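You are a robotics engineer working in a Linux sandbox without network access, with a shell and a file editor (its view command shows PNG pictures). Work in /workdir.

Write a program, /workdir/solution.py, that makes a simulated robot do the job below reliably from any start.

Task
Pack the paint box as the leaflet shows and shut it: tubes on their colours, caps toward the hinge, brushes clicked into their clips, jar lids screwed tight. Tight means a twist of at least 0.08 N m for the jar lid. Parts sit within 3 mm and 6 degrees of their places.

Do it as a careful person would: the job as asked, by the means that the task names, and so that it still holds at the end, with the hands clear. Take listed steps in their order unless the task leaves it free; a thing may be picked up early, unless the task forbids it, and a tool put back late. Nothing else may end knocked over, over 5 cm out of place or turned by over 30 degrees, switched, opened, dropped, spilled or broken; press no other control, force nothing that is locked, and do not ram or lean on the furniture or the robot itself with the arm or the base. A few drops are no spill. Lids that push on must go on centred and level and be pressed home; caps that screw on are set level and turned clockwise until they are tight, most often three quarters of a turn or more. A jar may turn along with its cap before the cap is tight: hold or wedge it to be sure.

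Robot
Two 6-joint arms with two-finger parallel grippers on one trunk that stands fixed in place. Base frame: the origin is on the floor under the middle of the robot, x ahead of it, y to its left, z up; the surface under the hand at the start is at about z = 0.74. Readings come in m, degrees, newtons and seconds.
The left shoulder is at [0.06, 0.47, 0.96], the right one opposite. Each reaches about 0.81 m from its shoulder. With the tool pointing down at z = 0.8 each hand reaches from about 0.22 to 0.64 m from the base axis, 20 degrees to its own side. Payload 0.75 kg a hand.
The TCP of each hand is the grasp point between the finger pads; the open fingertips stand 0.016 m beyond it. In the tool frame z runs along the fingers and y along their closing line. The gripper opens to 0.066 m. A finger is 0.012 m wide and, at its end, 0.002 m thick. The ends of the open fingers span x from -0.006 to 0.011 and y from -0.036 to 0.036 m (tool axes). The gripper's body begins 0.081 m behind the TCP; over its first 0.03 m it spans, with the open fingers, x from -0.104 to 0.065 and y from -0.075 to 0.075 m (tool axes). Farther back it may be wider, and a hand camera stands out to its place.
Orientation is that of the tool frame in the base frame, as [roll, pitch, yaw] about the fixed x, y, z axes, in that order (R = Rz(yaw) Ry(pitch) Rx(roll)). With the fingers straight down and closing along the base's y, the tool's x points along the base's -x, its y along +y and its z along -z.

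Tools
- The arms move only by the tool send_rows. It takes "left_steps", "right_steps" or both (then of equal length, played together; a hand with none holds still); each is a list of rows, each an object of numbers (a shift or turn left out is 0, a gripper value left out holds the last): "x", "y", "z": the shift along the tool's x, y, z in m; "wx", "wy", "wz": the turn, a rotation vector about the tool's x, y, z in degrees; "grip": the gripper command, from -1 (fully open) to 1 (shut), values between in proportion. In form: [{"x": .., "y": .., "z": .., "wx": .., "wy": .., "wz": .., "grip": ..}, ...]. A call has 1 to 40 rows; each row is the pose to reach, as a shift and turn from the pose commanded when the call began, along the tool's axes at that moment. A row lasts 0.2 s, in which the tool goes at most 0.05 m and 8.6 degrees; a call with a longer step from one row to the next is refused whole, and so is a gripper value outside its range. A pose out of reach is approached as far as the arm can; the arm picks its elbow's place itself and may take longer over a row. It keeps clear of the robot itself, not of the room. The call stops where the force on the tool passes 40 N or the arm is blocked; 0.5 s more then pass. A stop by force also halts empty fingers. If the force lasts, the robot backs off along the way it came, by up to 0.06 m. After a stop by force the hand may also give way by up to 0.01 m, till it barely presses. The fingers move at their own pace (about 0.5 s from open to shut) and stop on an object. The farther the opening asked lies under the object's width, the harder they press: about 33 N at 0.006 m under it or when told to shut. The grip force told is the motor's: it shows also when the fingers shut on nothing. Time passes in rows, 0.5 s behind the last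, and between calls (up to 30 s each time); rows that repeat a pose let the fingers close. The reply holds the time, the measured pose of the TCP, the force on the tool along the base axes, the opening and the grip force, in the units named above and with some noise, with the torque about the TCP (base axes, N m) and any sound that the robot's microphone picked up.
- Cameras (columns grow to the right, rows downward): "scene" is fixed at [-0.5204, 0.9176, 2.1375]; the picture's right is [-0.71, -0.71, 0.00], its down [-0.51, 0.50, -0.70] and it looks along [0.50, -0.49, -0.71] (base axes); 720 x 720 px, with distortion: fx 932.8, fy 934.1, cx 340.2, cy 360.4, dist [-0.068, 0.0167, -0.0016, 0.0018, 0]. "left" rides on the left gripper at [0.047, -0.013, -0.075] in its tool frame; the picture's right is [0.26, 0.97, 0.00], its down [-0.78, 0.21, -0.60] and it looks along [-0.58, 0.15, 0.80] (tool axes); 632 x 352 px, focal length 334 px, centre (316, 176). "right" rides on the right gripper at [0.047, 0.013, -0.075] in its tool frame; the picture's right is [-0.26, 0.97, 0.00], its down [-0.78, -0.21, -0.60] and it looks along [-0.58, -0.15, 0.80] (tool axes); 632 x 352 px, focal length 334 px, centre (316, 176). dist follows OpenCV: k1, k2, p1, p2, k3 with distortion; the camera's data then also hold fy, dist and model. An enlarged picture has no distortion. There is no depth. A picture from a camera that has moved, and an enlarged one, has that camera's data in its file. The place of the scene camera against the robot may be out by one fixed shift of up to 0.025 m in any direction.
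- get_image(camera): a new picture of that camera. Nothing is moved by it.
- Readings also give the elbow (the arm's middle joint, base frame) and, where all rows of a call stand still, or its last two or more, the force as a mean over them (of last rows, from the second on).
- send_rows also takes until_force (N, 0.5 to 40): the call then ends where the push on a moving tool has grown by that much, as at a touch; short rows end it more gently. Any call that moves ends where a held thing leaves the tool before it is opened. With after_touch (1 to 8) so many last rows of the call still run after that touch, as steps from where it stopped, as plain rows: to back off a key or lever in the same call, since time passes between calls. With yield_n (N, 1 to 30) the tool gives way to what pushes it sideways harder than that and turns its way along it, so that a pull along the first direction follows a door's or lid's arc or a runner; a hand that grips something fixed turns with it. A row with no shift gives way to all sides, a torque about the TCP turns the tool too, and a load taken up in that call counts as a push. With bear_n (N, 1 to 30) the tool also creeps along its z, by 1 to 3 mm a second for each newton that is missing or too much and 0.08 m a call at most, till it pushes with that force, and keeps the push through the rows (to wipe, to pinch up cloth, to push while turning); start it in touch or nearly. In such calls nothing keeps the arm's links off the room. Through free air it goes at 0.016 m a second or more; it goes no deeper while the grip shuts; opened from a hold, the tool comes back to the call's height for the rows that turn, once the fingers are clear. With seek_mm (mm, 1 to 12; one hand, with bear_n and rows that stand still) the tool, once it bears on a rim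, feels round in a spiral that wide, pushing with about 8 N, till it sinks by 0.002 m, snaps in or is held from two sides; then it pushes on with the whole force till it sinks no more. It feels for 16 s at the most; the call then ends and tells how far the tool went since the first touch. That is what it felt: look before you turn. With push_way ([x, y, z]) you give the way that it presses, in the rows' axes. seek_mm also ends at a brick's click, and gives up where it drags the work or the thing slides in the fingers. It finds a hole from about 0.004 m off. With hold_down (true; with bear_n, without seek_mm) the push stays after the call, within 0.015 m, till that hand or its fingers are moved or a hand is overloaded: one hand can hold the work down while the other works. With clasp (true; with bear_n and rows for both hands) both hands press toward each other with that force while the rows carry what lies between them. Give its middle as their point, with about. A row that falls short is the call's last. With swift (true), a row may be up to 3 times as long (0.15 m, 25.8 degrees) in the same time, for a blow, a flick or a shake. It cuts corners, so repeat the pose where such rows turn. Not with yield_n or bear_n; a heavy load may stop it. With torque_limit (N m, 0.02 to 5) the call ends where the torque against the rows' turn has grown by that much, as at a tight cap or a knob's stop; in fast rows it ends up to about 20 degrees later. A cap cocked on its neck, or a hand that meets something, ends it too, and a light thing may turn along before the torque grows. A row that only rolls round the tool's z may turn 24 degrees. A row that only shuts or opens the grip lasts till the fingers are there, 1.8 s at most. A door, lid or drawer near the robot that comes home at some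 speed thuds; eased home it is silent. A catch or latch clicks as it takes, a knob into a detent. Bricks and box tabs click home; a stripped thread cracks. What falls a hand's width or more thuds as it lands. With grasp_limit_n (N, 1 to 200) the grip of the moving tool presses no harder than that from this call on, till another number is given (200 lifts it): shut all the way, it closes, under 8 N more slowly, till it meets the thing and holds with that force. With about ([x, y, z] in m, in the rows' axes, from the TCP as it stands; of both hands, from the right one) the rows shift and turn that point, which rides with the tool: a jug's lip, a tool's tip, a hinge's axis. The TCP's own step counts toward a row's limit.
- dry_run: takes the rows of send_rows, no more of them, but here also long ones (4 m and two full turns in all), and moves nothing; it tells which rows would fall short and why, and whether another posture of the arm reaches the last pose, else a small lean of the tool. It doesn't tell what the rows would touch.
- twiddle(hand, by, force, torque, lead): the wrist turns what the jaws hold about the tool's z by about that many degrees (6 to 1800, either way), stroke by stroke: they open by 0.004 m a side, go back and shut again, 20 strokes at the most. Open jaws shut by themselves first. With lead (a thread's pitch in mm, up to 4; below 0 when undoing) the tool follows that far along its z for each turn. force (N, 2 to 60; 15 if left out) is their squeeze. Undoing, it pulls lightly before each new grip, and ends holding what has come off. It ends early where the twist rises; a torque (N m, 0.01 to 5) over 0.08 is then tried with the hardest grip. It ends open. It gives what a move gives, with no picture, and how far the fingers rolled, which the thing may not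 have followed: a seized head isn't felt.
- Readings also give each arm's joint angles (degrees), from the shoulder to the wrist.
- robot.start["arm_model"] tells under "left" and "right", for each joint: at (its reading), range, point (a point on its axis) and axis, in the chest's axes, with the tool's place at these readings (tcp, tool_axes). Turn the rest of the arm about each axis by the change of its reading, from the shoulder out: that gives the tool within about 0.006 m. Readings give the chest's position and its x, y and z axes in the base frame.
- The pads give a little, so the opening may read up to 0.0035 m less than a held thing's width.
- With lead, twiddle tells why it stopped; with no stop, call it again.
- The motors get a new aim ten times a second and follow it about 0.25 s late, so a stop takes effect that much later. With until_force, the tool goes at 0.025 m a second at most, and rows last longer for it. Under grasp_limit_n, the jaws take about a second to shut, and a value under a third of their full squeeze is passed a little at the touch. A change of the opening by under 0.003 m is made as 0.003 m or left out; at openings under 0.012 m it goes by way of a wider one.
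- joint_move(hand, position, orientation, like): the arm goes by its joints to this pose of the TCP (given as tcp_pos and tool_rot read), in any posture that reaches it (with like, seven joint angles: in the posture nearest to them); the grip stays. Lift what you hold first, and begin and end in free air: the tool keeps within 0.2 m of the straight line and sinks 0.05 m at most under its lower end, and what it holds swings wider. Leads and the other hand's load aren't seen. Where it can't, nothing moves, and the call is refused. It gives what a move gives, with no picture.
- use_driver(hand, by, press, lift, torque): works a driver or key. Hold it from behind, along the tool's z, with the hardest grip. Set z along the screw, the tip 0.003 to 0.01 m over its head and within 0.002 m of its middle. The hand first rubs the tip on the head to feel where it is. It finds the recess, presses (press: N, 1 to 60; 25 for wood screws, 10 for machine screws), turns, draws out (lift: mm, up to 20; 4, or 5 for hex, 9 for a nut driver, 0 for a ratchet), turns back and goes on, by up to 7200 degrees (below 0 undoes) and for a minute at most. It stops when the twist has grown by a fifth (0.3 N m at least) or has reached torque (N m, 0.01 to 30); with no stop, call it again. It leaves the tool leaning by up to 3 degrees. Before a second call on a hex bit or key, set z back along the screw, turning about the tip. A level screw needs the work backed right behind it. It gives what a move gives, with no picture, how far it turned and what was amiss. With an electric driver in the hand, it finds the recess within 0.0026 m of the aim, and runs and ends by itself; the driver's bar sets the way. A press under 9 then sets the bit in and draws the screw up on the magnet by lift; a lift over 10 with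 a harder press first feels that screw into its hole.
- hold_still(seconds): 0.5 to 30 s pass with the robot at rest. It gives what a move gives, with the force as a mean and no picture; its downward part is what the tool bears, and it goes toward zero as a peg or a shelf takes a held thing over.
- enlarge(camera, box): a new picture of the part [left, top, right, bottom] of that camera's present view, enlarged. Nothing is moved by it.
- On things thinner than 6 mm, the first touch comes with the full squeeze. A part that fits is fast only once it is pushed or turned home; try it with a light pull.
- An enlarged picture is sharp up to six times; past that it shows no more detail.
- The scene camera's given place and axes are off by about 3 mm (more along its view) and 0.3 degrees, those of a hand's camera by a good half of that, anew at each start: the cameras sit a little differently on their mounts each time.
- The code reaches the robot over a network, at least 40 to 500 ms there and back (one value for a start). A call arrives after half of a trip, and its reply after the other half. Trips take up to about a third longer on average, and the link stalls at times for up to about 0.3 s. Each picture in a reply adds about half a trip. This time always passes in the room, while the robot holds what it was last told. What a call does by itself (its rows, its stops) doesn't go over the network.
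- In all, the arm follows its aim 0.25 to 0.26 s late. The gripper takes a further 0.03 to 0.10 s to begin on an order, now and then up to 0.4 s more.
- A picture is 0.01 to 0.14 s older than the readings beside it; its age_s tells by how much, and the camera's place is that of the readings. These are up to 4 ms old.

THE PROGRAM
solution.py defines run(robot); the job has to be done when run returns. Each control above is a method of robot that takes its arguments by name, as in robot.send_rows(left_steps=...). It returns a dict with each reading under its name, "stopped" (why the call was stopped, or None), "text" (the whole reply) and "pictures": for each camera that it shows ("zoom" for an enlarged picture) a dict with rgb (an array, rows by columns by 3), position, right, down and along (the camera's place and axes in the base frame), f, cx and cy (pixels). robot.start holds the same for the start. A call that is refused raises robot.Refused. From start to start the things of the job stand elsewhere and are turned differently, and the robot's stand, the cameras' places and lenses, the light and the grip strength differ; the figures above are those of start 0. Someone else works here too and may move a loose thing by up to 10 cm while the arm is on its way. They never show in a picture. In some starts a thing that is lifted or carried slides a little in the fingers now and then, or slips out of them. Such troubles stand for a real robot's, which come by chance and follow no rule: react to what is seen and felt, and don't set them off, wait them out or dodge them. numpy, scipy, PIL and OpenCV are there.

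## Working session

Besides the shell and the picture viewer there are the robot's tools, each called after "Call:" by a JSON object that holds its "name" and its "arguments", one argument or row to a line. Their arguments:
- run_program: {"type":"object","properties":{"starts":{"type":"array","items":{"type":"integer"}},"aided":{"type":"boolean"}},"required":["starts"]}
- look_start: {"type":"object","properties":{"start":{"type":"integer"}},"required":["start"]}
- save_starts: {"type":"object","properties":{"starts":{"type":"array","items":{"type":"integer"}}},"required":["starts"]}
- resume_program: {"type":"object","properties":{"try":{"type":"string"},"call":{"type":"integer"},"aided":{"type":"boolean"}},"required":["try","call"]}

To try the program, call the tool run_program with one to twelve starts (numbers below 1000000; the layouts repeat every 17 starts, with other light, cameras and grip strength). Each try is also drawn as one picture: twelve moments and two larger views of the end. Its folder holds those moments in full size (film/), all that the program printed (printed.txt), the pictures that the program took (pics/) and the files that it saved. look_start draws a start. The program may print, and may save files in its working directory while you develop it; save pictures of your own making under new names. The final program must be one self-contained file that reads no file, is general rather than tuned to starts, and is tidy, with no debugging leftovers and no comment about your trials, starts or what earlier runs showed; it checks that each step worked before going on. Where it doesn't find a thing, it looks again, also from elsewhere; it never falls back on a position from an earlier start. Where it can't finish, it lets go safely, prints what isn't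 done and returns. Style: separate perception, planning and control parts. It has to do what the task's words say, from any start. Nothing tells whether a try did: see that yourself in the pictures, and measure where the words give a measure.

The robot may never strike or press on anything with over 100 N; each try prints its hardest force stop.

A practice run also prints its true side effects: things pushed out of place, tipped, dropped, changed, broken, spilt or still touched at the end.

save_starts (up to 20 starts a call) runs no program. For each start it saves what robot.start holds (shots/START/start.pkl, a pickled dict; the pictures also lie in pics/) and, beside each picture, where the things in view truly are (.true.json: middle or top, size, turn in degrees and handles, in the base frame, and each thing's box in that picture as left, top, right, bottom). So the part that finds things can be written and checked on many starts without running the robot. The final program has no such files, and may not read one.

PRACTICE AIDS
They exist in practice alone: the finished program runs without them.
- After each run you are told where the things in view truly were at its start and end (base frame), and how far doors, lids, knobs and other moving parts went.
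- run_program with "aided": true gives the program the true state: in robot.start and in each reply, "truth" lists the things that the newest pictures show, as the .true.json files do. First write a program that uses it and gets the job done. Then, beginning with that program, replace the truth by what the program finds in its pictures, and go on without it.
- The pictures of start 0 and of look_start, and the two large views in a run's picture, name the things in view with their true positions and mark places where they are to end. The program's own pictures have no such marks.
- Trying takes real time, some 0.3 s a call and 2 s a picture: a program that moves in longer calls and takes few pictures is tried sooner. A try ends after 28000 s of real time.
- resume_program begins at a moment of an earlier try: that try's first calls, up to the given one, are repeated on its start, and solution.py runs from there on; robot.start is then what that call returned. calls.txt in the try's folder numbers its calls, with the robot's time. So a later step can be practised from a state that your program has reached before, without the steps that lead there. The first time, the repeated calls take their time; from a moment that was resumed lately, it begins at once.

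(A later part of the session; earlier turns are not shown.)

```bash
cd /workdir && cat src/00_geometry.py src/10_shapes.py
```

```text
"""Packs the paint box as its leaflet shows and shuts it.

Lengths are in millimetres and angles in degrees; a pose is a 4 x 4 matrix in the base frame.
The file has five parts: geometry and shapes, perception, planning, control, and the job.
"""
import contextlib
import copy
import dataclasses
import functools
import heapq
import itertools
import math
from dataclasses import dataclass

import cv2
import numpy as np
from scipy import ndimage
from scipy.spatial import ConvexHull
from scipy.spatial.transform import Rotation

# ======================================================================================
# Geometry
# ======================================================================================

X, Y, Z = np.eye(3)
DOWN = np.diag([-1.0, 1.0, -1.0])
TABLE = 740.0
SIDES = ("left", "right")
OUTWARD = {"left": 1, "right": -1}


class Trouble(Exception):
    """A step did not work; it may be tried anew after a fresh look."""


def turn(vector):
    """The rotation matrix of a rotation vector."""
    return cv2.Rodrigues(np.radians(np.asarray(vector, float)))[0]


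def turn_of(rotation):
    """The rotation vector of a rotation matrix."""
    return Rotation.from_matrix(rotation[:3, :3]).as_rotvec(degrees=True)


def pose(place=(0, 0, 0), rotation=None):
    result = np.eye(4)
    result[:3, 3] = place
    if rotation is not None:
        result[:3, :3] = rotation
    return result


def level_pose(x, y, z, yaw):
    return pose((x, y, z), turn(Z * yaw))


HALF_TURN = level_pose(0, 0, 0, 180)


def yaw_of(frame):
    return math.degrees(math.atan2(frame[1, 0] - frame[0, 1], frame[0, 0] + frame[1, 1]))


def inverse(frame):
    return pose(-frame[:3, :3].T @ frame[:3, 3], frame[:3, :3].T)


def apply(frame, points):
    return np.asarray(points, float) @ frame[:3, :3].T + frame[:3, 3]


def shifted(frame, shift):
    return pose(frame[:3, 3] + shift, frame[:3, :3])


def motion(six):
    """The pose of a shift and a rotation vector."""
    return pose(six[:3], turn(six[3:]))


def six_of(frame):
    return np.r_[frame[:3, 3], turn_of(frame)]


def between(start, end, share):
    return start @ motion(six_of(inverse(start) @ end) * share)


def gap(first, second):
    """Distance and angle between two poses."""
    six = six_of(inverse(first) @ second)
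    return norm(six[:3]), norm(six[3:])


def grid(*axes):
    return np.stack(np.meshgrid(*axes, indexing="ij"), -1).reshape(-1, len(axes))


def first_of(entry):
    return entry[0]


def norm(vectors):
    return np.linalg.norm(vectors, axis=-1)


def unit(vectors):
    return vectors / np.maximum(norm(vectors), 1e-12)[..., None]


def wrap(angle, period=360.0):
    return (angle + period / 2) % period - period / 2


def angle_between(first, second):
    return math.degrees(math.acos(np.clip(unit(first) @ unit(second), -1, 1)))


SHOULDER = {"left": np.array([60.0, 470.0, 960.0]), "right": np.array([60.0, -470.0, 960.0])}
UPPER_ARM = np.array([60.0, 0.0, 300.0])
FOREARM = 300.0
HAND_LENGTH = 200.0
JOINT_LOW = np.array([-170.0, -60.0, 22.0, -115.0, 14.0, -168.0])
JOINT_HIGH = np.array([170.0, 68.5, 165.0, 115.0, 121.0, 168.0])


def arm_frames(side, joints):
    """Elbow, wrist and tool pose at joints (swing, shoulder, elbow, roll, pitch, spin)."""
    upper = turn(Z * joints[0]) @ turn(Y * joints[1])
    fore = upper @ turn(Y * joints[2])
    hand = fore @ turn(Z * joints[3]) @ turn(Y * joints[4]) @ turn(Z * joints[5])
    elbow = SHOULDER[side] + upper @ UPPER_ARM
    wrist = elbow + fore[:, 2] * FOREARM
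    return elbow, wrist, pose(wrist + hand[:, 2] * HAND_LENGTH, hand)


def tool_at(side, joints):
    return arm_frames(side, joints)[2]


def joints_at(side, tool):
    """The elbow-up joints for a tool pose; the arm is stretched if the pose is too far."""
    wrist = tool[:3, 3] - tool[:3, 2] * HAND_LENGTH - SHOULDER[side]
    upper, offset = norm(UPPER_ARM), math.atan2(UPPER_ARM[0], UPPER_ARM[2])
    cosine = (wrist @ wrist - upper ** 2 - FOREARM ** 2) / (2 * upper * FOREARM)
    bend = math.acos(min(1.0, max(-1.0, cosine)))
    lean = math.atan2(math.hypot(wrist[0], wrist[1]), wrist[2])
    lean -= math.atan2(FOREARM * math.sin(bend), upper + FOREARM * math.cos(bend))
    arm = np.degrees([math.atan2(wrist[1], wrist[0]), lean - offset, bend + offset])
    hand = (turn(Z * arm[0]) @ turn(Y * (arm[1] + arm[2]))).T @ tool[:3, :3]
    return np.r_[arm, np.degrees([math.atan2(hand[1, 2], hand[0, 2]),
                                  math.acos(min(1.0, max(-1.0, hand[2, 2]))),
                                  math.atan2(hand[2, 1], -hand[2, 0])])]


def joint_room(joints):
    """Degrees left to the nearest limit of the working range; negative outside it."""
    return min((joints - JOINT_LOW).min(), (JOINT_HIGH - joints).min())


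# ======================================================================================
# Shapes. The box's own frame lies under its middle: x toward the jars, y toward the hinge.
# A part's own frame lies in its middle; a tube's cap is at +y, a brush's bristles are at +x.
# ======================================================================================

COLOURS = {
    "table": (99, 121, 147), "wood": (200, 168, 126), "floor": (155, 127, 94), "brass": (145, 102, 32),
    "brown": (85, 58, 42), "white": (195, 195, 195), "yellow": (198, 172, 48), "orange": (188, 106, 44),
    "red": (168, 56, 52), "purple": (99, 60, 144), "blue": (56, 80, 168), "green": (49, 118, 81),
    "black": (54, 56, 59), "metal": (145, 145, 145), "amber": (152, 94, 41), "cream": (229, 214, 155),
    "teal": (38, 74, 86), "bristle": (198, 180, 143), "paper": (222, 222, 222), "print": (190, 190, 190)}
TUBE_COLOURS = ("white", "yellow", "orange", "red", "purple", "blue", "green")
BRUSH_RADIUS = {"red": 3.5, "blue": 4.5, "black": 5.5}
SLOT_X = -125.0 + 33.0 * np.arange(7)
CLIP_X = (-67.0, 13.0)
CLIP_Y = 26.1 + 27.0 * np.arange(3)
POCKETS = ((117.0, -67.0, 17.6), (117.0, -14.0, 17.6), (117.0, 55.0, 25.6))
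BOX_HALF = (148.0, 110.5)
FLOOR, RIM, POCKET_TOP, REST_HEIGHT, LOOSE = 8.0, 36.0, 19.0, 12.0, 2.5
HINGE = np.array([0.0, 111.3, RIM])
COVER_OPEN = 105.0
PAD = np.array([3.2, 0.0, 16.0])
WIDE = 66.0


@dataclass(eq=False)
class Piece:
    """A convex piece of a thing, of one colour."""
    corners: np.ndarray
    colour: str


class Shape:
    """Convex pieces with their faces and edges."""

    def __init__(self, pieces):
        self.pieces = pieces
        planes, self.first_plane, edges = [], [], []
        for piece in pieces:
            hull = ConvexHull(piece.corners)
            self.first_plane.append(sum(map(len, planes)))
            planes.append(np.unique(hull.equations.round(5), axis=0))
            for face, neighbours in enumerate(hull.neighbors):
                for corner, other in enumerate(neighbours):
                    normals = hull.equations[[face, other], :3]
                    if other > face and normals[0] @ normals[1] < 0.99999:
                        edges.append(np.r_[piece.corners[np.delete(hull.simplices[face], corner)], normals])
        self.planes, self.edges = np.concatenate(planes).astype(np.float32), np.array(edges)
        self.piece_of_plane = np.repeat(np.arange(len(pieces)), [len(faces) for faces in planes])
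        self.colours = np.array([list(COLOURS).index(piece.colour) for piece in pieces])
        self.corners = np.concatenate([piece.corners for piece in pieces])
        self.half = np.abs(self.corners).max(0)
        self.radius = norm(self.corners).max()
        self.bounds = np.array([(piece.corners.min(0), piece.corners.max(0)) for piece in pieces])

    def cast(self, eye, rays):
        """How far each ray goes till it meets the shape, with the colour and the normal there."""
        slope = rays.astype(np.float32) @ self.planes[:, :3].T + np.float32(1e-12)
        far = -(self.planes[:, :3] @ eye.astype(np.float32) + self.planes[:, 3]) / slope
        entries = np.where(slope < 0, far, -np.inf)
        enter = np.maximum.reduceat(entries, self.first_plane, axis=1)
        leave = np.minimum.reduceat(np.where(slope > 0, far, np.inf), self.first_plane, axis=1)
        enter[(enter > leave) | (enter < 0)] = np.inf
        piece = enter.argmin(1)
        plane = np.where(self.piece_of_plane == piece[:, None], entries, -np.inf).argmax(1)
        return enter.min(1), self.colours[piece], self.planes[plane, :3]


def block(xs, ys, zs, colour):
    return Piece(np.array(list(itertools.product(xs, ys, zs)), float), colour)


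def rounded_block(half_x, half_y, zs, bevels, colour):
    """A block with bevelled upright edges and a bevel below and above."""
    corners = []
    for z, way, bevel in zip(zs, (1, -1), bevels):
        for sx, sy in itertools.product((-1, 1), (-1, 1)):
            corners += [(sx * half_x, sy * (half_y - 2), z + way * bevel),
                        (sx * (half_x - 2), sy * half_y, z + way * bevel),
                        (sx * (half_x - 2), sy * (half_y - 2), z)]
    return Piece(np.array(corners), colour)


def round_piece(axis, sections, colour, count=20):
    """A piece through elliptic sections (place along the axis, half width, half height)."""
    angles = np.arange(count) * 2 * np.pi / count
    rings = [np.insert(np.c_[width * np.cos(angles), height * np.sin(angles)], axis, at, axis=1)
             for at, width, height in sections]
    return Piece(np.concatenate(rings), colour)


def walls(x, y, half_x, half_y, thickness, zs):
    """Four walls round an opening."""
    outer_x, outer_y = half_x + thickness, half_y + thickness
    return [wall for s in (-1, 1) for wall in (
        block((x + s * half_x, x + s * outer_x), (y - outer_y, y + outer_y), zs, "wood"),
        block((x - outer_x, x + outer_x), (y + s * half_y, y + s * outer_y), zs, "wood"))]


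def tube_shape(colour):
    return Shape([block((-13.3, 13.3), (-49, -44), (-0.8, 0.8), "metal"),
                  round_piece(1, ((-44, 13.3, 1.0), (-38.7, 12.6, 2.5)), "white"),
                  round_piece(1, ((-38.7, 12.6, 2.5), (-10, 9.8, 8.4)), colour),
                  round_piece(1, ((-10, 9.8, 8.4), (-1.3, 9.5, 9.5)), "white"),
                  round_piece(1, ((-1.3, 9.5, 9.5), (30, 9.5, 9.5)), colour),
                  round_piece(1, ((30, 9.5, 9.5), (35, 4.5, 4.5)), "metal"),
                  round_piece(1, ((36.5, 7, 7), (49, 6, 6)), colour),
                  block((-4.5, 4.5), (6, 28.5), (8, 9.6), "print")])


def brush_shape(colour):
    r = BRUSH_RADIUS[colour]
    return Shape([round_piece(0, ((-105, 0.55 * r, 0.55 * r), (-52.5, r, r), (52.5, r, r)), colour, 16),
                  round_piece(0, ((52.5, r, r), (83, 0.9 * r, 0.9 * r)), "metal", 16),
                  round_piece(0, ((83, 0.85 * r, 0.85 * r), (105, 0.55 * r, 0.55 * r)), "bristle", 16)])


def cover_at(angle):
    """The pose of the box's lid in the box's frame."""
    return pose(HINGE, turn(-X * angle)) @ pose(-HINGE)


def moved_pieces(frame, pieces):
    return [Piece(apply(frame, piece.corners), piece.colour) for piece in pieces]


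JAR = Shape([rounded_block(17, 17, (-18, 8), (1.8, 1.8), "amber"),
             round_piece(2, ((8, 14, 14), (16.7, 14, 14), (18, 12.7, 12.7)), "amber", 32),
             round_piece(2, ((17, 11.3, 11.3), (18.1, 11.3, 11.3)), "cream", 32),
             block((-17.2, 17.2), (-12.5, 12.5), (-11, 3), "print"),
             block((-12.5, 12.5), (-17.2, 17.2), (-11, 3), "print")])
TIN = Shape([rounded_block(16.8, 24.8, (-19, 11), (1.6, 0), "teal"),
             rounded_block(17, 25, (11, 19), (0, 1.6), "metal"),
             block((-9.4, 9.4), (-18.8, 18.8), (18, 19.2), "paper"), block((-6, 6), (-16, 16), (18, 19.3), "print")])
LID = Shape([round_piece(2, ((-5, 17, 17), (4.3, 17, 17), (5, 16.3, 16.3)), "black", 32)])
REST = Shape([block((x - 5, x + 5), (-55, 55), (0, 12), "white") for x in (-40, 40)]
             + [block((x - 5, x + 5), (y - 5, y + 5), (12, 19), "white")
                for x in (-40, 40) for y in (-50, -16.7, 16.7, 50)] + [block((-35, 35), (-8, 8), (0, 4), "white")])
BOX_SOLID = (walls(0, 0, 140, 102.5, 8, (0, RIM))
             + [block((-140, 140), (-102.5, 102.5), (0, FLOOR), "floor"),
                block((-140, 89), (1.25, 6.25), (FLOOR, 22), "wood")]
             + [block((x + 15, x + 18), (-102.5, 1.25), (FLOOR, 17), "wood") for x in SLOT_X]
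             + [wall for x, y, half in POCKETS for wall in walls(x, y, 17.6, half, 3, (FLOOR, POCKET_TOP))]
             + [block((x - 4, x + 4), (y - r - 2.3, y + r + 2.3), (FLOOR, 23 + r), "brass")
                for x in CLIP_X for y, r in zip(CLIP_Y, BRUSH_RADIUS.values())]
             + [block((-48, 48), (-132, -110.5), (14, 24), "brown")])
BOX = Shape(BOX_SOLID
            + [block((x - 10, x + 10), (-84.9, -19.9), (FLOOR, 8.35), c) for x, c in zip(SLOT_X, TUBE_COLOURS)]
            + [block((x - 11, x + 11), (1.25, 6.25), (22, 22.4), c) for x, c in zip(SLOT_X, TUBE_COLOURS)]
            + [block((-53, -1), (y - 5, y + 5), (FLOOR, 8.35), c) for y, c in zip(CLIP_Y, BRUSH_RADIUS)])
COVER = Shape(walls(0, 0, 140, 102.5, 8, (RIM, 56))
              + [block((-148, 148), (-110.5, 110.5), (54, 60), "wood"),
                 block((-14, 14), (-122, -110.5), (44, 56), "brass")])
OPEN_BOX = Shape(BOX.pieces + moved_pieces(cover_at(COVER_OPEN), COVER.pieces))
BOX_HULL, COVER_HULL = (Shape([block((-148, 148), (-110.5, 110.5), zs, "wood")]) for zs in ((0, RIM), (RIM, 60)))
SHUT_BOX = Shape(BOX_SOLID[:4] + BOX_SOLID[-1:] + COVER.pieces)

# The straight outlines of a finger (outer edge, inner edge, tip) and the body behind them;
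# y counts outward from the pad.
FINGER_LINES = np.array([[(8.44, 1.97, 16), (18.99, 24.38, -36)], [(-1.51, -0.05, 16), (-21.22, 5.32, -40)],
                         [(8.44, -0.04, 16.14), (-1.51, -0.04, 16.14)]])
FINGER_ROOT = np.array([(x, y, z) for y in (6, 38) for x, z in ((18, -38), (24, -42), (27, -50), (28, -66), (-34, -66))]
                       + [(-21, 6, -38), (-21, 24, -38)], float)


@functools.lru_cache(maxsize=200)
def hand_balls(opening):
    """Balls (x, y, z, radius) that cover the hand, with a margin that grows away from the tips."""
    balls = []
    for up in (0, 3, 6, 10, 14, 19, 25, 32, 40, 48, 56, 68, 80):
        xs = np.linspace(-1.5 - 0.352 * up, np.interp(up, (0, 52, 64), (8.4, 19, 30)), 3)
        for spread in (0.095 * up, np.interp(up, (0, 52, 62), (2, 24.4, 38))):
            balls += [(x, s * (opening / 2 + spread), PAD[2] - up, 0.05 * up) for x in xs for s in (-1, 1)]
    balls += [(x, y, -89, 22) for x in (-20, 16) for y in (-61, -41, -20, 0, 20, 41, 61)]
    balls += [(50, y, -83, 22) for y in (-20, 0, 20)]
    balls += [(x, y, z, 24) for x in (-98, -76) for y in (-9, 9) for z in (-116, -130)]
    balls += [(-45, 0, -135, 28), (0, 0, -120, 40), (0, 0, -160, 40), (0, 0, -200, 40)]
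    return np.array(balls, float)


def arm_balls(side, joints, hand):
    """The hand's balls and those of the forearm, in the base frame."""
    elbow, wrist, tool = arm_frames(side, joints)
    forearm = np.c_[wrist + np.outer(np.linspace(0.1, 1, 8), elbow - wrist), np.full(8, 40.0)]
    return np.r_[np.c_[apply(tool, hand[:, :3]), hand[:, 3]], forearm]
```

```bash
cd /workdir && cat src/20_vision.py src/25_things.py
```

```text
# ======================================================================================
# Perception: pictures, and fitting shapes to them
# ======================================================================================

PALETTE = np.array(list(COLOURS.values()), float)
COLOUR = {name: index for index, name in enumerate(COLOURS)}
MOUNT = {side: pose((47.1, -12.4 * s, -75.2), turn(Z * (90 - 14.84 * s)) @ turn(X * -36.62))
         for side, s in zip(SIDES, (1, -1))}


def tint_of(rgb):
    """Two numbers for the hue and strength of a colour, and one for its brightness."""
    return np.log(rgb + 14.0) @ np.array([[0.707, 0.408, 0.333], [-0.707, 0.408, 0.333], [0, -0.816, 0.333]], rgb.dtype)


def cast_into(eye, rays, bodies):
    """Depth, colour, normal and body (-1: the table) that each ray meets first; bodies are (shape, pose)."""
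    depth = np.minimum((TABLE - eye[2]) / np.minimum(rays[:, 2], -1e-6), 1e5)
    colour, body, normal = np.full(len(rays), COLOUR["table"]), np.full(len(rays), -1), np.tile(Z, (len(rays), 1))
    for index, (shape, frame) in enumerate(bodies):
        near = np.flatnonzero(norm(np.cross(rays, frame[:3, 3] - eye)) < shape.radius)
        if len(near):
            far, paint, facing = shape.cast(apply(inverse(frame), eye), rays[near] @ frame[:3, :3])
            hit = far < depth[near]
            depth[near[hit]], colour[near[hit]], body[near[hit]] = far[hit], paint[hit], index
            normal[near[hit]] = facing[hit] @ frame[:3, :3].T
    return depth, colour, normal, body


def shaded(colour, normal):
    return PALETTE[colour] * (0.66 + 0.34 * np.clip(normal[:, 2:], 0, 1))


class View:
    """A picture with its camera's pose and a mask of the pixels that the robot doesn't hide."""

    def __init__(self, picture, camera):
        self.rgb = np.asarray(picture["rgb"], np.float32)
        self.camera, self.focal = camera, float(picture["f"])
        self.centre = np.array([picture["cx"], picture["cy"]], float) - 0.5
        self.size = np.array(self.rgb.shape[1::-1])
        self.free = np.zeros(self.rgb.shape[:2], np.uint8)
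        self.free[3:-3, 3:-3] = 1
        self.gain, self.odds = np.ones(3, np.float32), None
        self.side = self.tool = self.box = None

    @property
    def eye(self):
        return self.camera[:3, 3]

    def project(self, points):
        local = (points - self.eye) @ self.camera[:3, :3]
        return local[..., :2] / np.maximum(local[..., 2:], 3.0) * self.focal + self.centre

    def rays(self, pixels):
        return unit(np.c_[(pixels - self.centre) / self.focal, np.ones(len(pixels))] @ self.camera[:3, :3].T)

    def on_level(self, pixels, height):
        rays = self.rays(pixels)
        return self.eye + rays * ((height - self.eye[2]) / np.minimum(rays[:, 2:], -1e-3))

    def index(self, pixels):
        """Row and column of each pixel; those outside land on the masked border."""
        whole = np.clip(pixels + 0.5, 0, self.size - 1).astype(np.intp)
        return whole[..., 1], whole[..., 0]

    def shows(self, points):
        return self.free[self.index(self.project(points))] > 0

    def hide_fingers(self, tool, opening):
        for points, s in itertools.product((FINGER_LINES.reshape(-1, 3), FINGER_ROOT), (1, -1)):
            if points is not FINGER_ROOT:
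                points = np.r_[points, [(19, 5, -36), (-21, 24, -40)]]
            pixels = self.project(apply(tool, (points + Y * opening / 2) * (1, s, 1)))
            outline = cv2.convexHull(pixels.astype(np.int32))
            cv2.fillConvexPoly(self.free, outline, 0)
            cv2.polylines(self.free, [outline], True, 0, 7)

    def hide_balls(self, balls):
        depth = (balls[:, :3] - self.eye) @ self.camera[:3, 2]
        for pixel, radius, far in zip(self.project(balls[:, :3]), balls[:, 3], depth):
            if far > 60:
                cv2.circle(self.free, tuple(map(int, pixel)), int((radius + 12) * self.focal / far), 0, -1)

    def balance(self, world):
        """Takes out exposure and colour cast by the table and the wood in view."""
        pixels = grid(*(np.linspace(8, size - 8, 26) for size in self.size))
        pixels = pixels[self.free[self.index(pixels)] > 0]
        rays = self.rays(pixels)
        depth, colour, normal, _ = cast_into(self.eye, rays, world.bodies())
        known = world.on_table(self.eye + rays * depth[:, None]) & (colour <= COLOUR["floor"])
        if known.sum() >= 12:
            ratios = np.log(shaded(colour, normal) / (self.rgb[self.index(pixels)] + 1))[known]
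            brightness = ratios.mean(1, keepdims=True)
            cast = np.clip(np.median(ratios - brightness, axis=0), -0.25, 0.25)
            self.gain = np.exp(np.median(brightness) + cast).astype(np.float32)

    def likeness(self):
        """For each pixel and colour of the palette, how well they agree (0 to 1)."""
        if self.odds is None:
            tints = tint_of(cv2.GaussianBlur(self.rgb, (0, 0), 0.8) * self.gain)
            misfit = np.empty((len(PALETTE),) + self.free.shape, np.float32)
            for index, tint in enumerate(tint_of(PALETTE)):
                strength = norm(tint[:2])
                hue = unit(tint[:2] + 1e-6)
                axes = np.array([[*hue, 0], [-hue[1], hue[0], 0], [0, 0, 1]])
                spread = (0.08 + 0.17 * strength, 0.07 + 0.08 * strength, 0.45)
                misfit[index] = (((tints - tint.astype(np.float32)) @ (axes.T / spread).astype(np.float32)) ** 2).sum(2)
            self.odds = np.exp(-0.25 * (misfit - np.minimum(misfit.min(0), 8)))
        return self.odds


@dataclass
class Outline:
    """Points on the edges of a shape that should show, in its own frame, and what to expect across them."""
    points: np.ndarray
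    across: np.ndarray
    contrast: np.ndarray


def outline_of(view, shape, frame, others):
    start, end, first, second = shape.edges.transpose(1, 0, 2)
    sight = apply(inverse(frame), view.eye) - start
    front, back = (sight * first).sum(1) > 0, (sight * second).sum(1) > 0
    useful = (front != back) | (front & ((first * second).sum(1) < 0.5))
    start, end = start[useful], end[useful]
    marks = np.r_[0, np.cumsum(norm(end - start))]
    spacing = max(4 * norm(frame[:3, 3] - view.eye) / view.focal, marks[-1] / 5000)
    along = np.arange(spacing / 2, marks[-1], spacing)
    edge = np.searchsorted(marks, along) - 1
    tangent = unit(end - start)[edge]
    points = start[edge] + tangent * (along - marks[edge])[:, None]
    shown = np.flatnonzero(view.shows(apply(frame, points)))
    shown = shown[::len(shown) // 1500 + 1]
    points, tangent = points[shown], tangent[shown]

    bodies = [(shape, frame)] + others
    sight = apply(frame, points) - view.eye
    pixels = view.project(apply(frame, points))
    run = view.project(apply(frame, points + 0.1 * tangent)) - pixels
    across = unit(run[:, ::-1] * (-1, 1))
    seen = cast_into(view.eye, unit(sight), bodies)[0] > norm(sight) - 1.0
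    points, pixels, across = points[seen], pixels[seen], across[seen]
    sides = [cast_into(view.eye, view.rays(pixels + s * 1.2 * across), bodies) for s in (-1, 1)]
    before, after = (shaded(colour, normal) for _, colour, normal, _ in sides)
    contrast, grey = after - before, unit(after + before)
    telling = contrast - 0.65 * grey * (contrast * grey).sum(1, keepdims=True)
    good = ((norm(contrast) > 48) | (norm(telling) > 30)) & ((sides[0][3] == 0) | (sides[1][3] == 0))
    good &= (sides[0][1] != sides[1][1]) | (sides[0][1] == COLOUR["wood"])
    for _, colour, _, _ in sides:
        good &= ~np.isin(colour, (COLOUR["print"], COLOUR["brass"], COLOUR["brown"]))
    return Outline(points[good], across[good], unit(telling[good]))


def edge_profiles(view, pixels, across, contrast, reach):
    """The strength of the expected edge at each half pixel across it; the robot's pixels count as none."""
    offsets = np.arange(-reach - 1.5, reach + 1.6, 0.5)
    line = pixels[:, None] + across[:, None] * offsets[:, None]
    side = (across[:, ::-1] * (-1, 1))[:, None]
    colours = sum(cv2.remap(view.rgb, (line + s * side).astype(np.float32), None, cv2.INTER_LINEAR,
                            borderMode=cv2.BORDER_REPLICATE) for s in (-1.2, 0, 1.2)) * view.gain / 3
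    slope = 2 * ndimage.gaussian_filter1d(colours, 1.6, axis=1, order=1, mode="nearest")
    matching = (slope * contrast[:, None]).sum(2)
    matching *= np.clip(matching / (norm(slope) + 1e-6) / 0.45, 0, 1)
    return offsets, matching * view.free[view.index(line)]


def strongest(offsets, profiles, reach):
    """Where each profile has its best peak, near ones preferred, and how strong that is."""
    inner = profiles[:, 1:-1]
    peaks = (inner >= profiles[:, :-2]) & (inner > profiles[:, 2:])
    worth = np.sqrt(np.maximum(inner, 0)) * peaks * np.exp(-0.5 * (offsets[1:-1] / reach) ** 2)
    rows, best = np.arange(len(profiles)), worth.argmax(1) + 1
    before, peak, after = (profiles[rows, best + step] for step in (-1, 0, 1))
    finer = 0.25 * (before - after) / np.minimum(before - 2 * peak + after, -1e-6)
    return offsets[best] + np.clip(finer, -0.3, 0.3), peak * (worth.max(1) > 0)


def edge_rates(view, frame, points, across):
    """How many pixels each edge point goes across its edge for a unit of each of the six motions."""
    local = apply(inverse(view.camera) @ frame, points)
    push = np.c_[across, -(across * local[:, :2]).sum(1) / local[:, 2]] * view.focal / local[:, 2:]
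    push = push @ view.camera[:3, :3].T @ frame[:3, :3]
    return np.c_[push, np.radians(np.cross(points, push))]


@dataclass
class Fit:
    """A pose found in a picture, the share and number of edge points that support it, and its covariance."""
    pose: np.ndarray
    support: float = 0.0
    count: int = 0
    spread: np.ndarray = None


def best_shift(view, frame, outline, slack):
    """The shift along x and y and the turn about z, within the slack, that best lines the edges up."""
    rates = edge_rates(view, frame, outline.points, outline.across)[:, [0, 1, 5]]
    typical = np.percentile(np.abs(rates), 90, axis=0) + 1e-6
    tries = grid(*(np.linspace(-far, far, 2 * int(min(far * rate / 1.5, most)) + 1) * (far * rate >= 1.5)
                   for far, rate, most in zip(slack, typical, (12, 12, 5))))
    pick = slice(None, None, len(rates) // 300 + 1)
    moves = tries @ rates[pick].T
    reach = min(math.ceil(np.abs(moves).max()), 70)
    pixels = view.project(apply(frame, outline.points[pick]))
    offsets, profiles = edge_profiles(view, pixels, outline.across[pick], outline.contrast[pick], reach)
    worth = ndimage.gaussian_filter1d(ndimage.maximum_filter1d(np.tanh(profiles / 12), 3, axis=1), 2, axis=1)
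    columns = np.clip(np.round((moves - offsets[0]) * 2).astype(int), 0, len(offsets) - 1)
    scores = worth[np.arange(len(worth)), columns].mean(1) - 0.02 * ((tries / (np.array(slack) + 1e-6)) ** 2).sum(1)
    x, y, yaw = tries[scores.argmax()]
    return frame @ level_pose(x, y, 0, yaw)


def spread_of(sigmas, axes=np.eye(3)):
    """The covariance of shifts along and turns about the given axes."""
    both = np.kron(np.eye(2), axes)
    return both @ np.diag(np.square(sigmas)) @ both.T


def fit_edges(view, shape, guess, spread, others=(), slack=None):
    """Fits a shape's edges. The spread is the covariance of the guess, in the shape's own axes."""
    frame, others, prior = guess, list(others), np.linalg.inv(spread)
    outline = outline_of(view, shape, frame, others)
    if slack is not None and len(outline.points) >= 8:
        frame = best_shift(view, frame, outline, slack)
    for reach, afresh in ((7, slack is not None), (4, False), (3, True), (2, False)):
        if afresh:
            outline = outline_of(view, shape, frame, others)
        if len(outline.points) < 8:
            return Fit(guess)
        pixels = view.project(apply(frame, outline.points))
        offsets, strength = strongest(*edge_profiles(view, pixels, outline.across, outline.contrast, reach), reach)
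        found = pixels + outline.across * offsets[:, None]
        trust = np.clip((strength - 2) / 6, 0, 1) * min(1.0, 150 / len(pixels)) / 1.5
        for _ in range(4):
            miss = ((found - view.project(apply(frame, outline.points))) * outline.across).sum(1)
            rates = edge_rates(view, frame, outline.points, outline.across)
            weighted = rates.T * trust / (1 + (miss / (0.35 * reach)) ** 2)
            weight = weighted @ rates
            frame = frame @ motion(np.linalg.solve(weight + prior, weighted @ miss - prior @ six_of(inverse(guess) @ frame)))
    return Fit(frame, float(np.mean((np.abs(miss) < 1.6) & (strength > 3))), len(miss), np.linalg.inv(weight + prior))


def fit_mount(picture, side, opening):
    """The pose of a hand's camera in the tool frame, from the outlines of its fingers, and the share that agree."""
    view = View(picture, MOUNT[side])
    points, ways = [], []
    for s, ((start, end), span) in itertools.product((1, -1), zip(FINGER_LINES, ((0.06, 0.42), (0.05, 0.7), (0.25, 0.75)))):
        shares = np.linspace(*span, 20 if span[0] < 0.2 else 8)[:, None]
        points.append((start + shares * (end - start) + Y * opening / 2) * (1, s, 1))
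        run = np.diff(view.project(points[-1][[0, -1]]), axis=0)[0]
        way = unit(run[::-1] * (-1, 1))
        inside = view.project(np.array([0, s * (opening / 2 + 7), -8]))
        ways.append(np.tile(way * np.sign(way @ (view.project(points[-1][0]) - inside)), (len(shares), 1)))
    points, ways, frame = np.concatenate(points), np.concatenate(ways), np.eye(4)
    view.rgb = np.minimum(view.rgb, 130)
    for reach in (24, 16, 9, 5, 3):
        pixels = view.project(apply(frame, points))
        offsets, profiles = edge_profiles(view, pixels, ways, np.full((len(points), 3), 0.577), reach)
        behind = view.rgb[view.index(pixels[:, None] + ways[:, None] * (offsets[:, None] - 4))].mean(2)
        offsets, strength = strongest(offsets, profiles * (behind < 85), reach)
        found = pixels + ways * offsets[:, None]
        for _ in range(5):
            miss = ((found - view.project(apply(frame, points))) * ways).sum(1)
            rates = edge_rates(view, frame, points, ways)[:, :3]
            weighted = rates.T * (strength > 4) / (1 + (miss / (0.2 * reach)) ** 2)
            frame = shifted(frame, np.linalg.solve(weighted @ rates + 0.3 * np.eye(3), weighted @ miss - 0.3 * frame[:3, 3]))
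    return inverse(frame) @ MOUNT[side], float(np.mean((np.abs(miss) < 0.8) & (strength > 4)))


@dataclass(eq=False)
class Thing:
    """Something on the table. Its pose is None till it is found; doubt is how far off that pose may be."""
    kind: str
    colour: str
    shape: Shape
    height: float
    period: float
    steps: tuple
    pose: np.ndarray = None
    doubt: float = math.inf
    last: np.ndarray = None
    seat: np.ndarray = None
    in_box: np.ndarray = None
    packed: bool = False

    def __str__(self):
        return f"{self.colour} {self.kind}" if self.kind in ("tube", "brush") else self.kind


def new_thing(kind, colour=None):
    """A thing with the height of its middle over what it lies on, its symmetry and its search steps."""
    if kind == "tube":
        return Thing(kind, colour, tube_shape(colour), 9.3, 360, (3.5, 5, 10))
    if kind == "brush":
        return Thing(kind, colour, brush_shape(colour), BRUSH_RADIUS[colour], 360, (7, 2.5, 3))
    return Thing(kind, *{"jar": ("amber", JAR, 18, 90, (4, 4, 15)), "tin": ("metal", TIN, 19, 180, (4, 4, 15)),
                         "lid": ("black", LID, 5, 1, (3, 3, 1)), "rest": ("white", REST, 0, 180, (5, 5, 6)),
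                         "box": ("wood", OPEN_BOX, 0, 360, (12, 12, 8))}[kind])


SCATTER = (np.arange(1, 601)[:, None] * np.array([0.8191725, 0.6710436, 0.5497005])) % 1


def colour_scores(view, thing, frame, shifts, others):
    """How well the picture's colours fit the thing at each shift, and what share of it shows there."""
    shape, own = thing.shape, COLOUR[thing.colour]
    low, high = shape.corners.min(0), shape.corners.max(0)
    rim = np.array([1, 1, 0]) * max(6.0, 0.25 * shape.half[:2].min())
    aims = apply(frame, low - rim + SCATTER[:600 if shape.radius > 80 else 300] * (high - low + 2 * rim))
    rays = unit(aims - view.eye)
    depth, colour, _, body = cast_into(view.eye, rays, [(shape, frame)])
    points = np.where(body[:, None] == 0, view.eye + rays * depth[:, None], aims)
    whole = ((body == 0) & (colour != COLOUR["print"])).sum()
    far, behind, _, _ = cast_into(view.eye, rays, others)
    keep = (colour != COLOUR["print"]) & (far > norm(points - view.eye) - 4)
    points, colour, behind, inside = points[keep], colour[keep], behind[keep], body[keep] == 0
    rows, columns = view.index(view.project(points.astype(np.float32) + shifts[:, None]))
    free = view.free[rows, columns]
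    odds = view.likeness()[np.where(inside, colour, own), rows, columns] * free

    def mean(values, weights, doubt):
        return values @ weights / (free @ weights + doubt * weights.sum() + 1e-6)
    within = mean(odds, inside / np.sqrt(np.bincount(colour, minlength=len(COLOURS))[colour] + 4.0), 0.06)
    within *= np.clip(mean(odds, 1.0 * (inside & (colour == own)), 0.02) / 0.55, 0, 1)
    spill = mean(odds + 0.1 * free, 1.0 * (~inside & (behind != own)), 0)
    bare = 1 - mean(free - view.likeness()[COLOUR["table"], rows, columns] * free,
                    1.0 * (~inside & (behind == COLOUR["table"])), 0.1)
    return within * (1.08 - 0.8 * spill) * np.clip(0.3 + 1.4 * bare, 0, 1), free @ (1.0 * inside) / max(whole, 1)


def match_colours(view, thing, frame, reach, others=(), finer=1.0):
    """The best pose within reach (x, y, turn) of the frame by colours alone, with its score."""
    best = (0.0, frame)
    axes = [np.arange(-(far // step), far // step + 1) * step for far, step in zip(reach, np.array(thing.steps) * finer)]
    for yaw in axes[2][np.abs(axes[2]) <= thing.period / 2]:
        turned = frame @ level_pose(0, 0, 0, yaw)
        shifts = (grid(*axes[:2]) @ turned[:3, :2].T).astype(np.float32)
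        scores, shares = colour_scores(view, thing, turned, shifts, list(others))
        scores = scores * np.clip(0.3 + 1.2 * shares, 0, 1)
        if scores.max() > best[0]:
            best = (float(scores.max()), shifted(turned, shifts[scores.argmax()]))
    return best


CELL = 4.0
CELLS = grid(np.arange(196, 840, CELL), np.arange(-720, 720, CELL)).reshape(161, 360, 2)


def at_level(places, height):
    return np.concatenate([places, np.full(places.shape[:-1] + (1,), height)], axis=-1)


def seeds_for(view, thing, cells, level, count):
    """Up to so many places among the given cells that show the thing's colour best, amid bare table."""
    rows, columns = view.index(view.project(at_level(CELLS, level + thing.shape.half[2] * 0.7)))
    free = view.free[rows, columns].astype(np.float32)
    odds, table = view.likeness()[[COLOUR[thing.colour], COLOUR["table"]]][:, rows, columns] * free
    blur = (4 if thing.kind == "brush" else 8) / CELL
    worth = ndimage.gaussian_filter(odds * cells, blur, mode="constant")
    worth -= 0.8 * ndimage.gaussian_filter(odds, 4 * blur, mode="nearest")
    worth *= np.clip(3 * ndimage.gaussian_filter(table, 7) / (ndimage.gaussian_filter(free, 7) + 0.01), 0, 1)
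    seeds = []
    while len(seeds) < count and worth.max() > 0.12:
        seeds.append(CELLS[np.unravel_index(worth.argmax(), worth.shape)])
        worth[norm(CELLS - seeds[-1]) < min(60, thing.shape.radius * 1.2)] = 0
    return seeds


def search(view, thing, cells, level, others=(), count=4):
    """Likely poses of the thing with its middle at that level, the best first, with their scores."""
    found = []
    reach = np.maximum(thing.shape.half[:2] * 0.85, thing.steps[:2])
    for seed in seeds_for(view, thing, cells, level, count):
        score, frame = match_colours(view, thing, level_pose(*seed, level, 0), (*reach, 180), others)
        if score > 0.12:
            found.append(match_colours(view, thing, frame, 1.01 * np.array(thing.steps), others, 1 / 3))
    return sorted(found, key=lambda entry: -entry[0])


def footprint_distance(shape, frame, places):
    """How far places (x, y) lie outside the rectangle under a shape; negative inside."""
    corners = shape.corners @ (turn(-Z * yaw_of(frame)) @ frame[:3, :3]).T
    low, high = corners.min(0)[:2], corners.max(0)[:2]
    local = (places - frame[:2, 3]) @ turn(Z * yaw_of(frame))[:2, :2]
    beyond = np.maximum(low - local, local - high)
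    return norm(np.maximum(beyond, 0)) + np.minimum(beyond.max(-1), 0)
```

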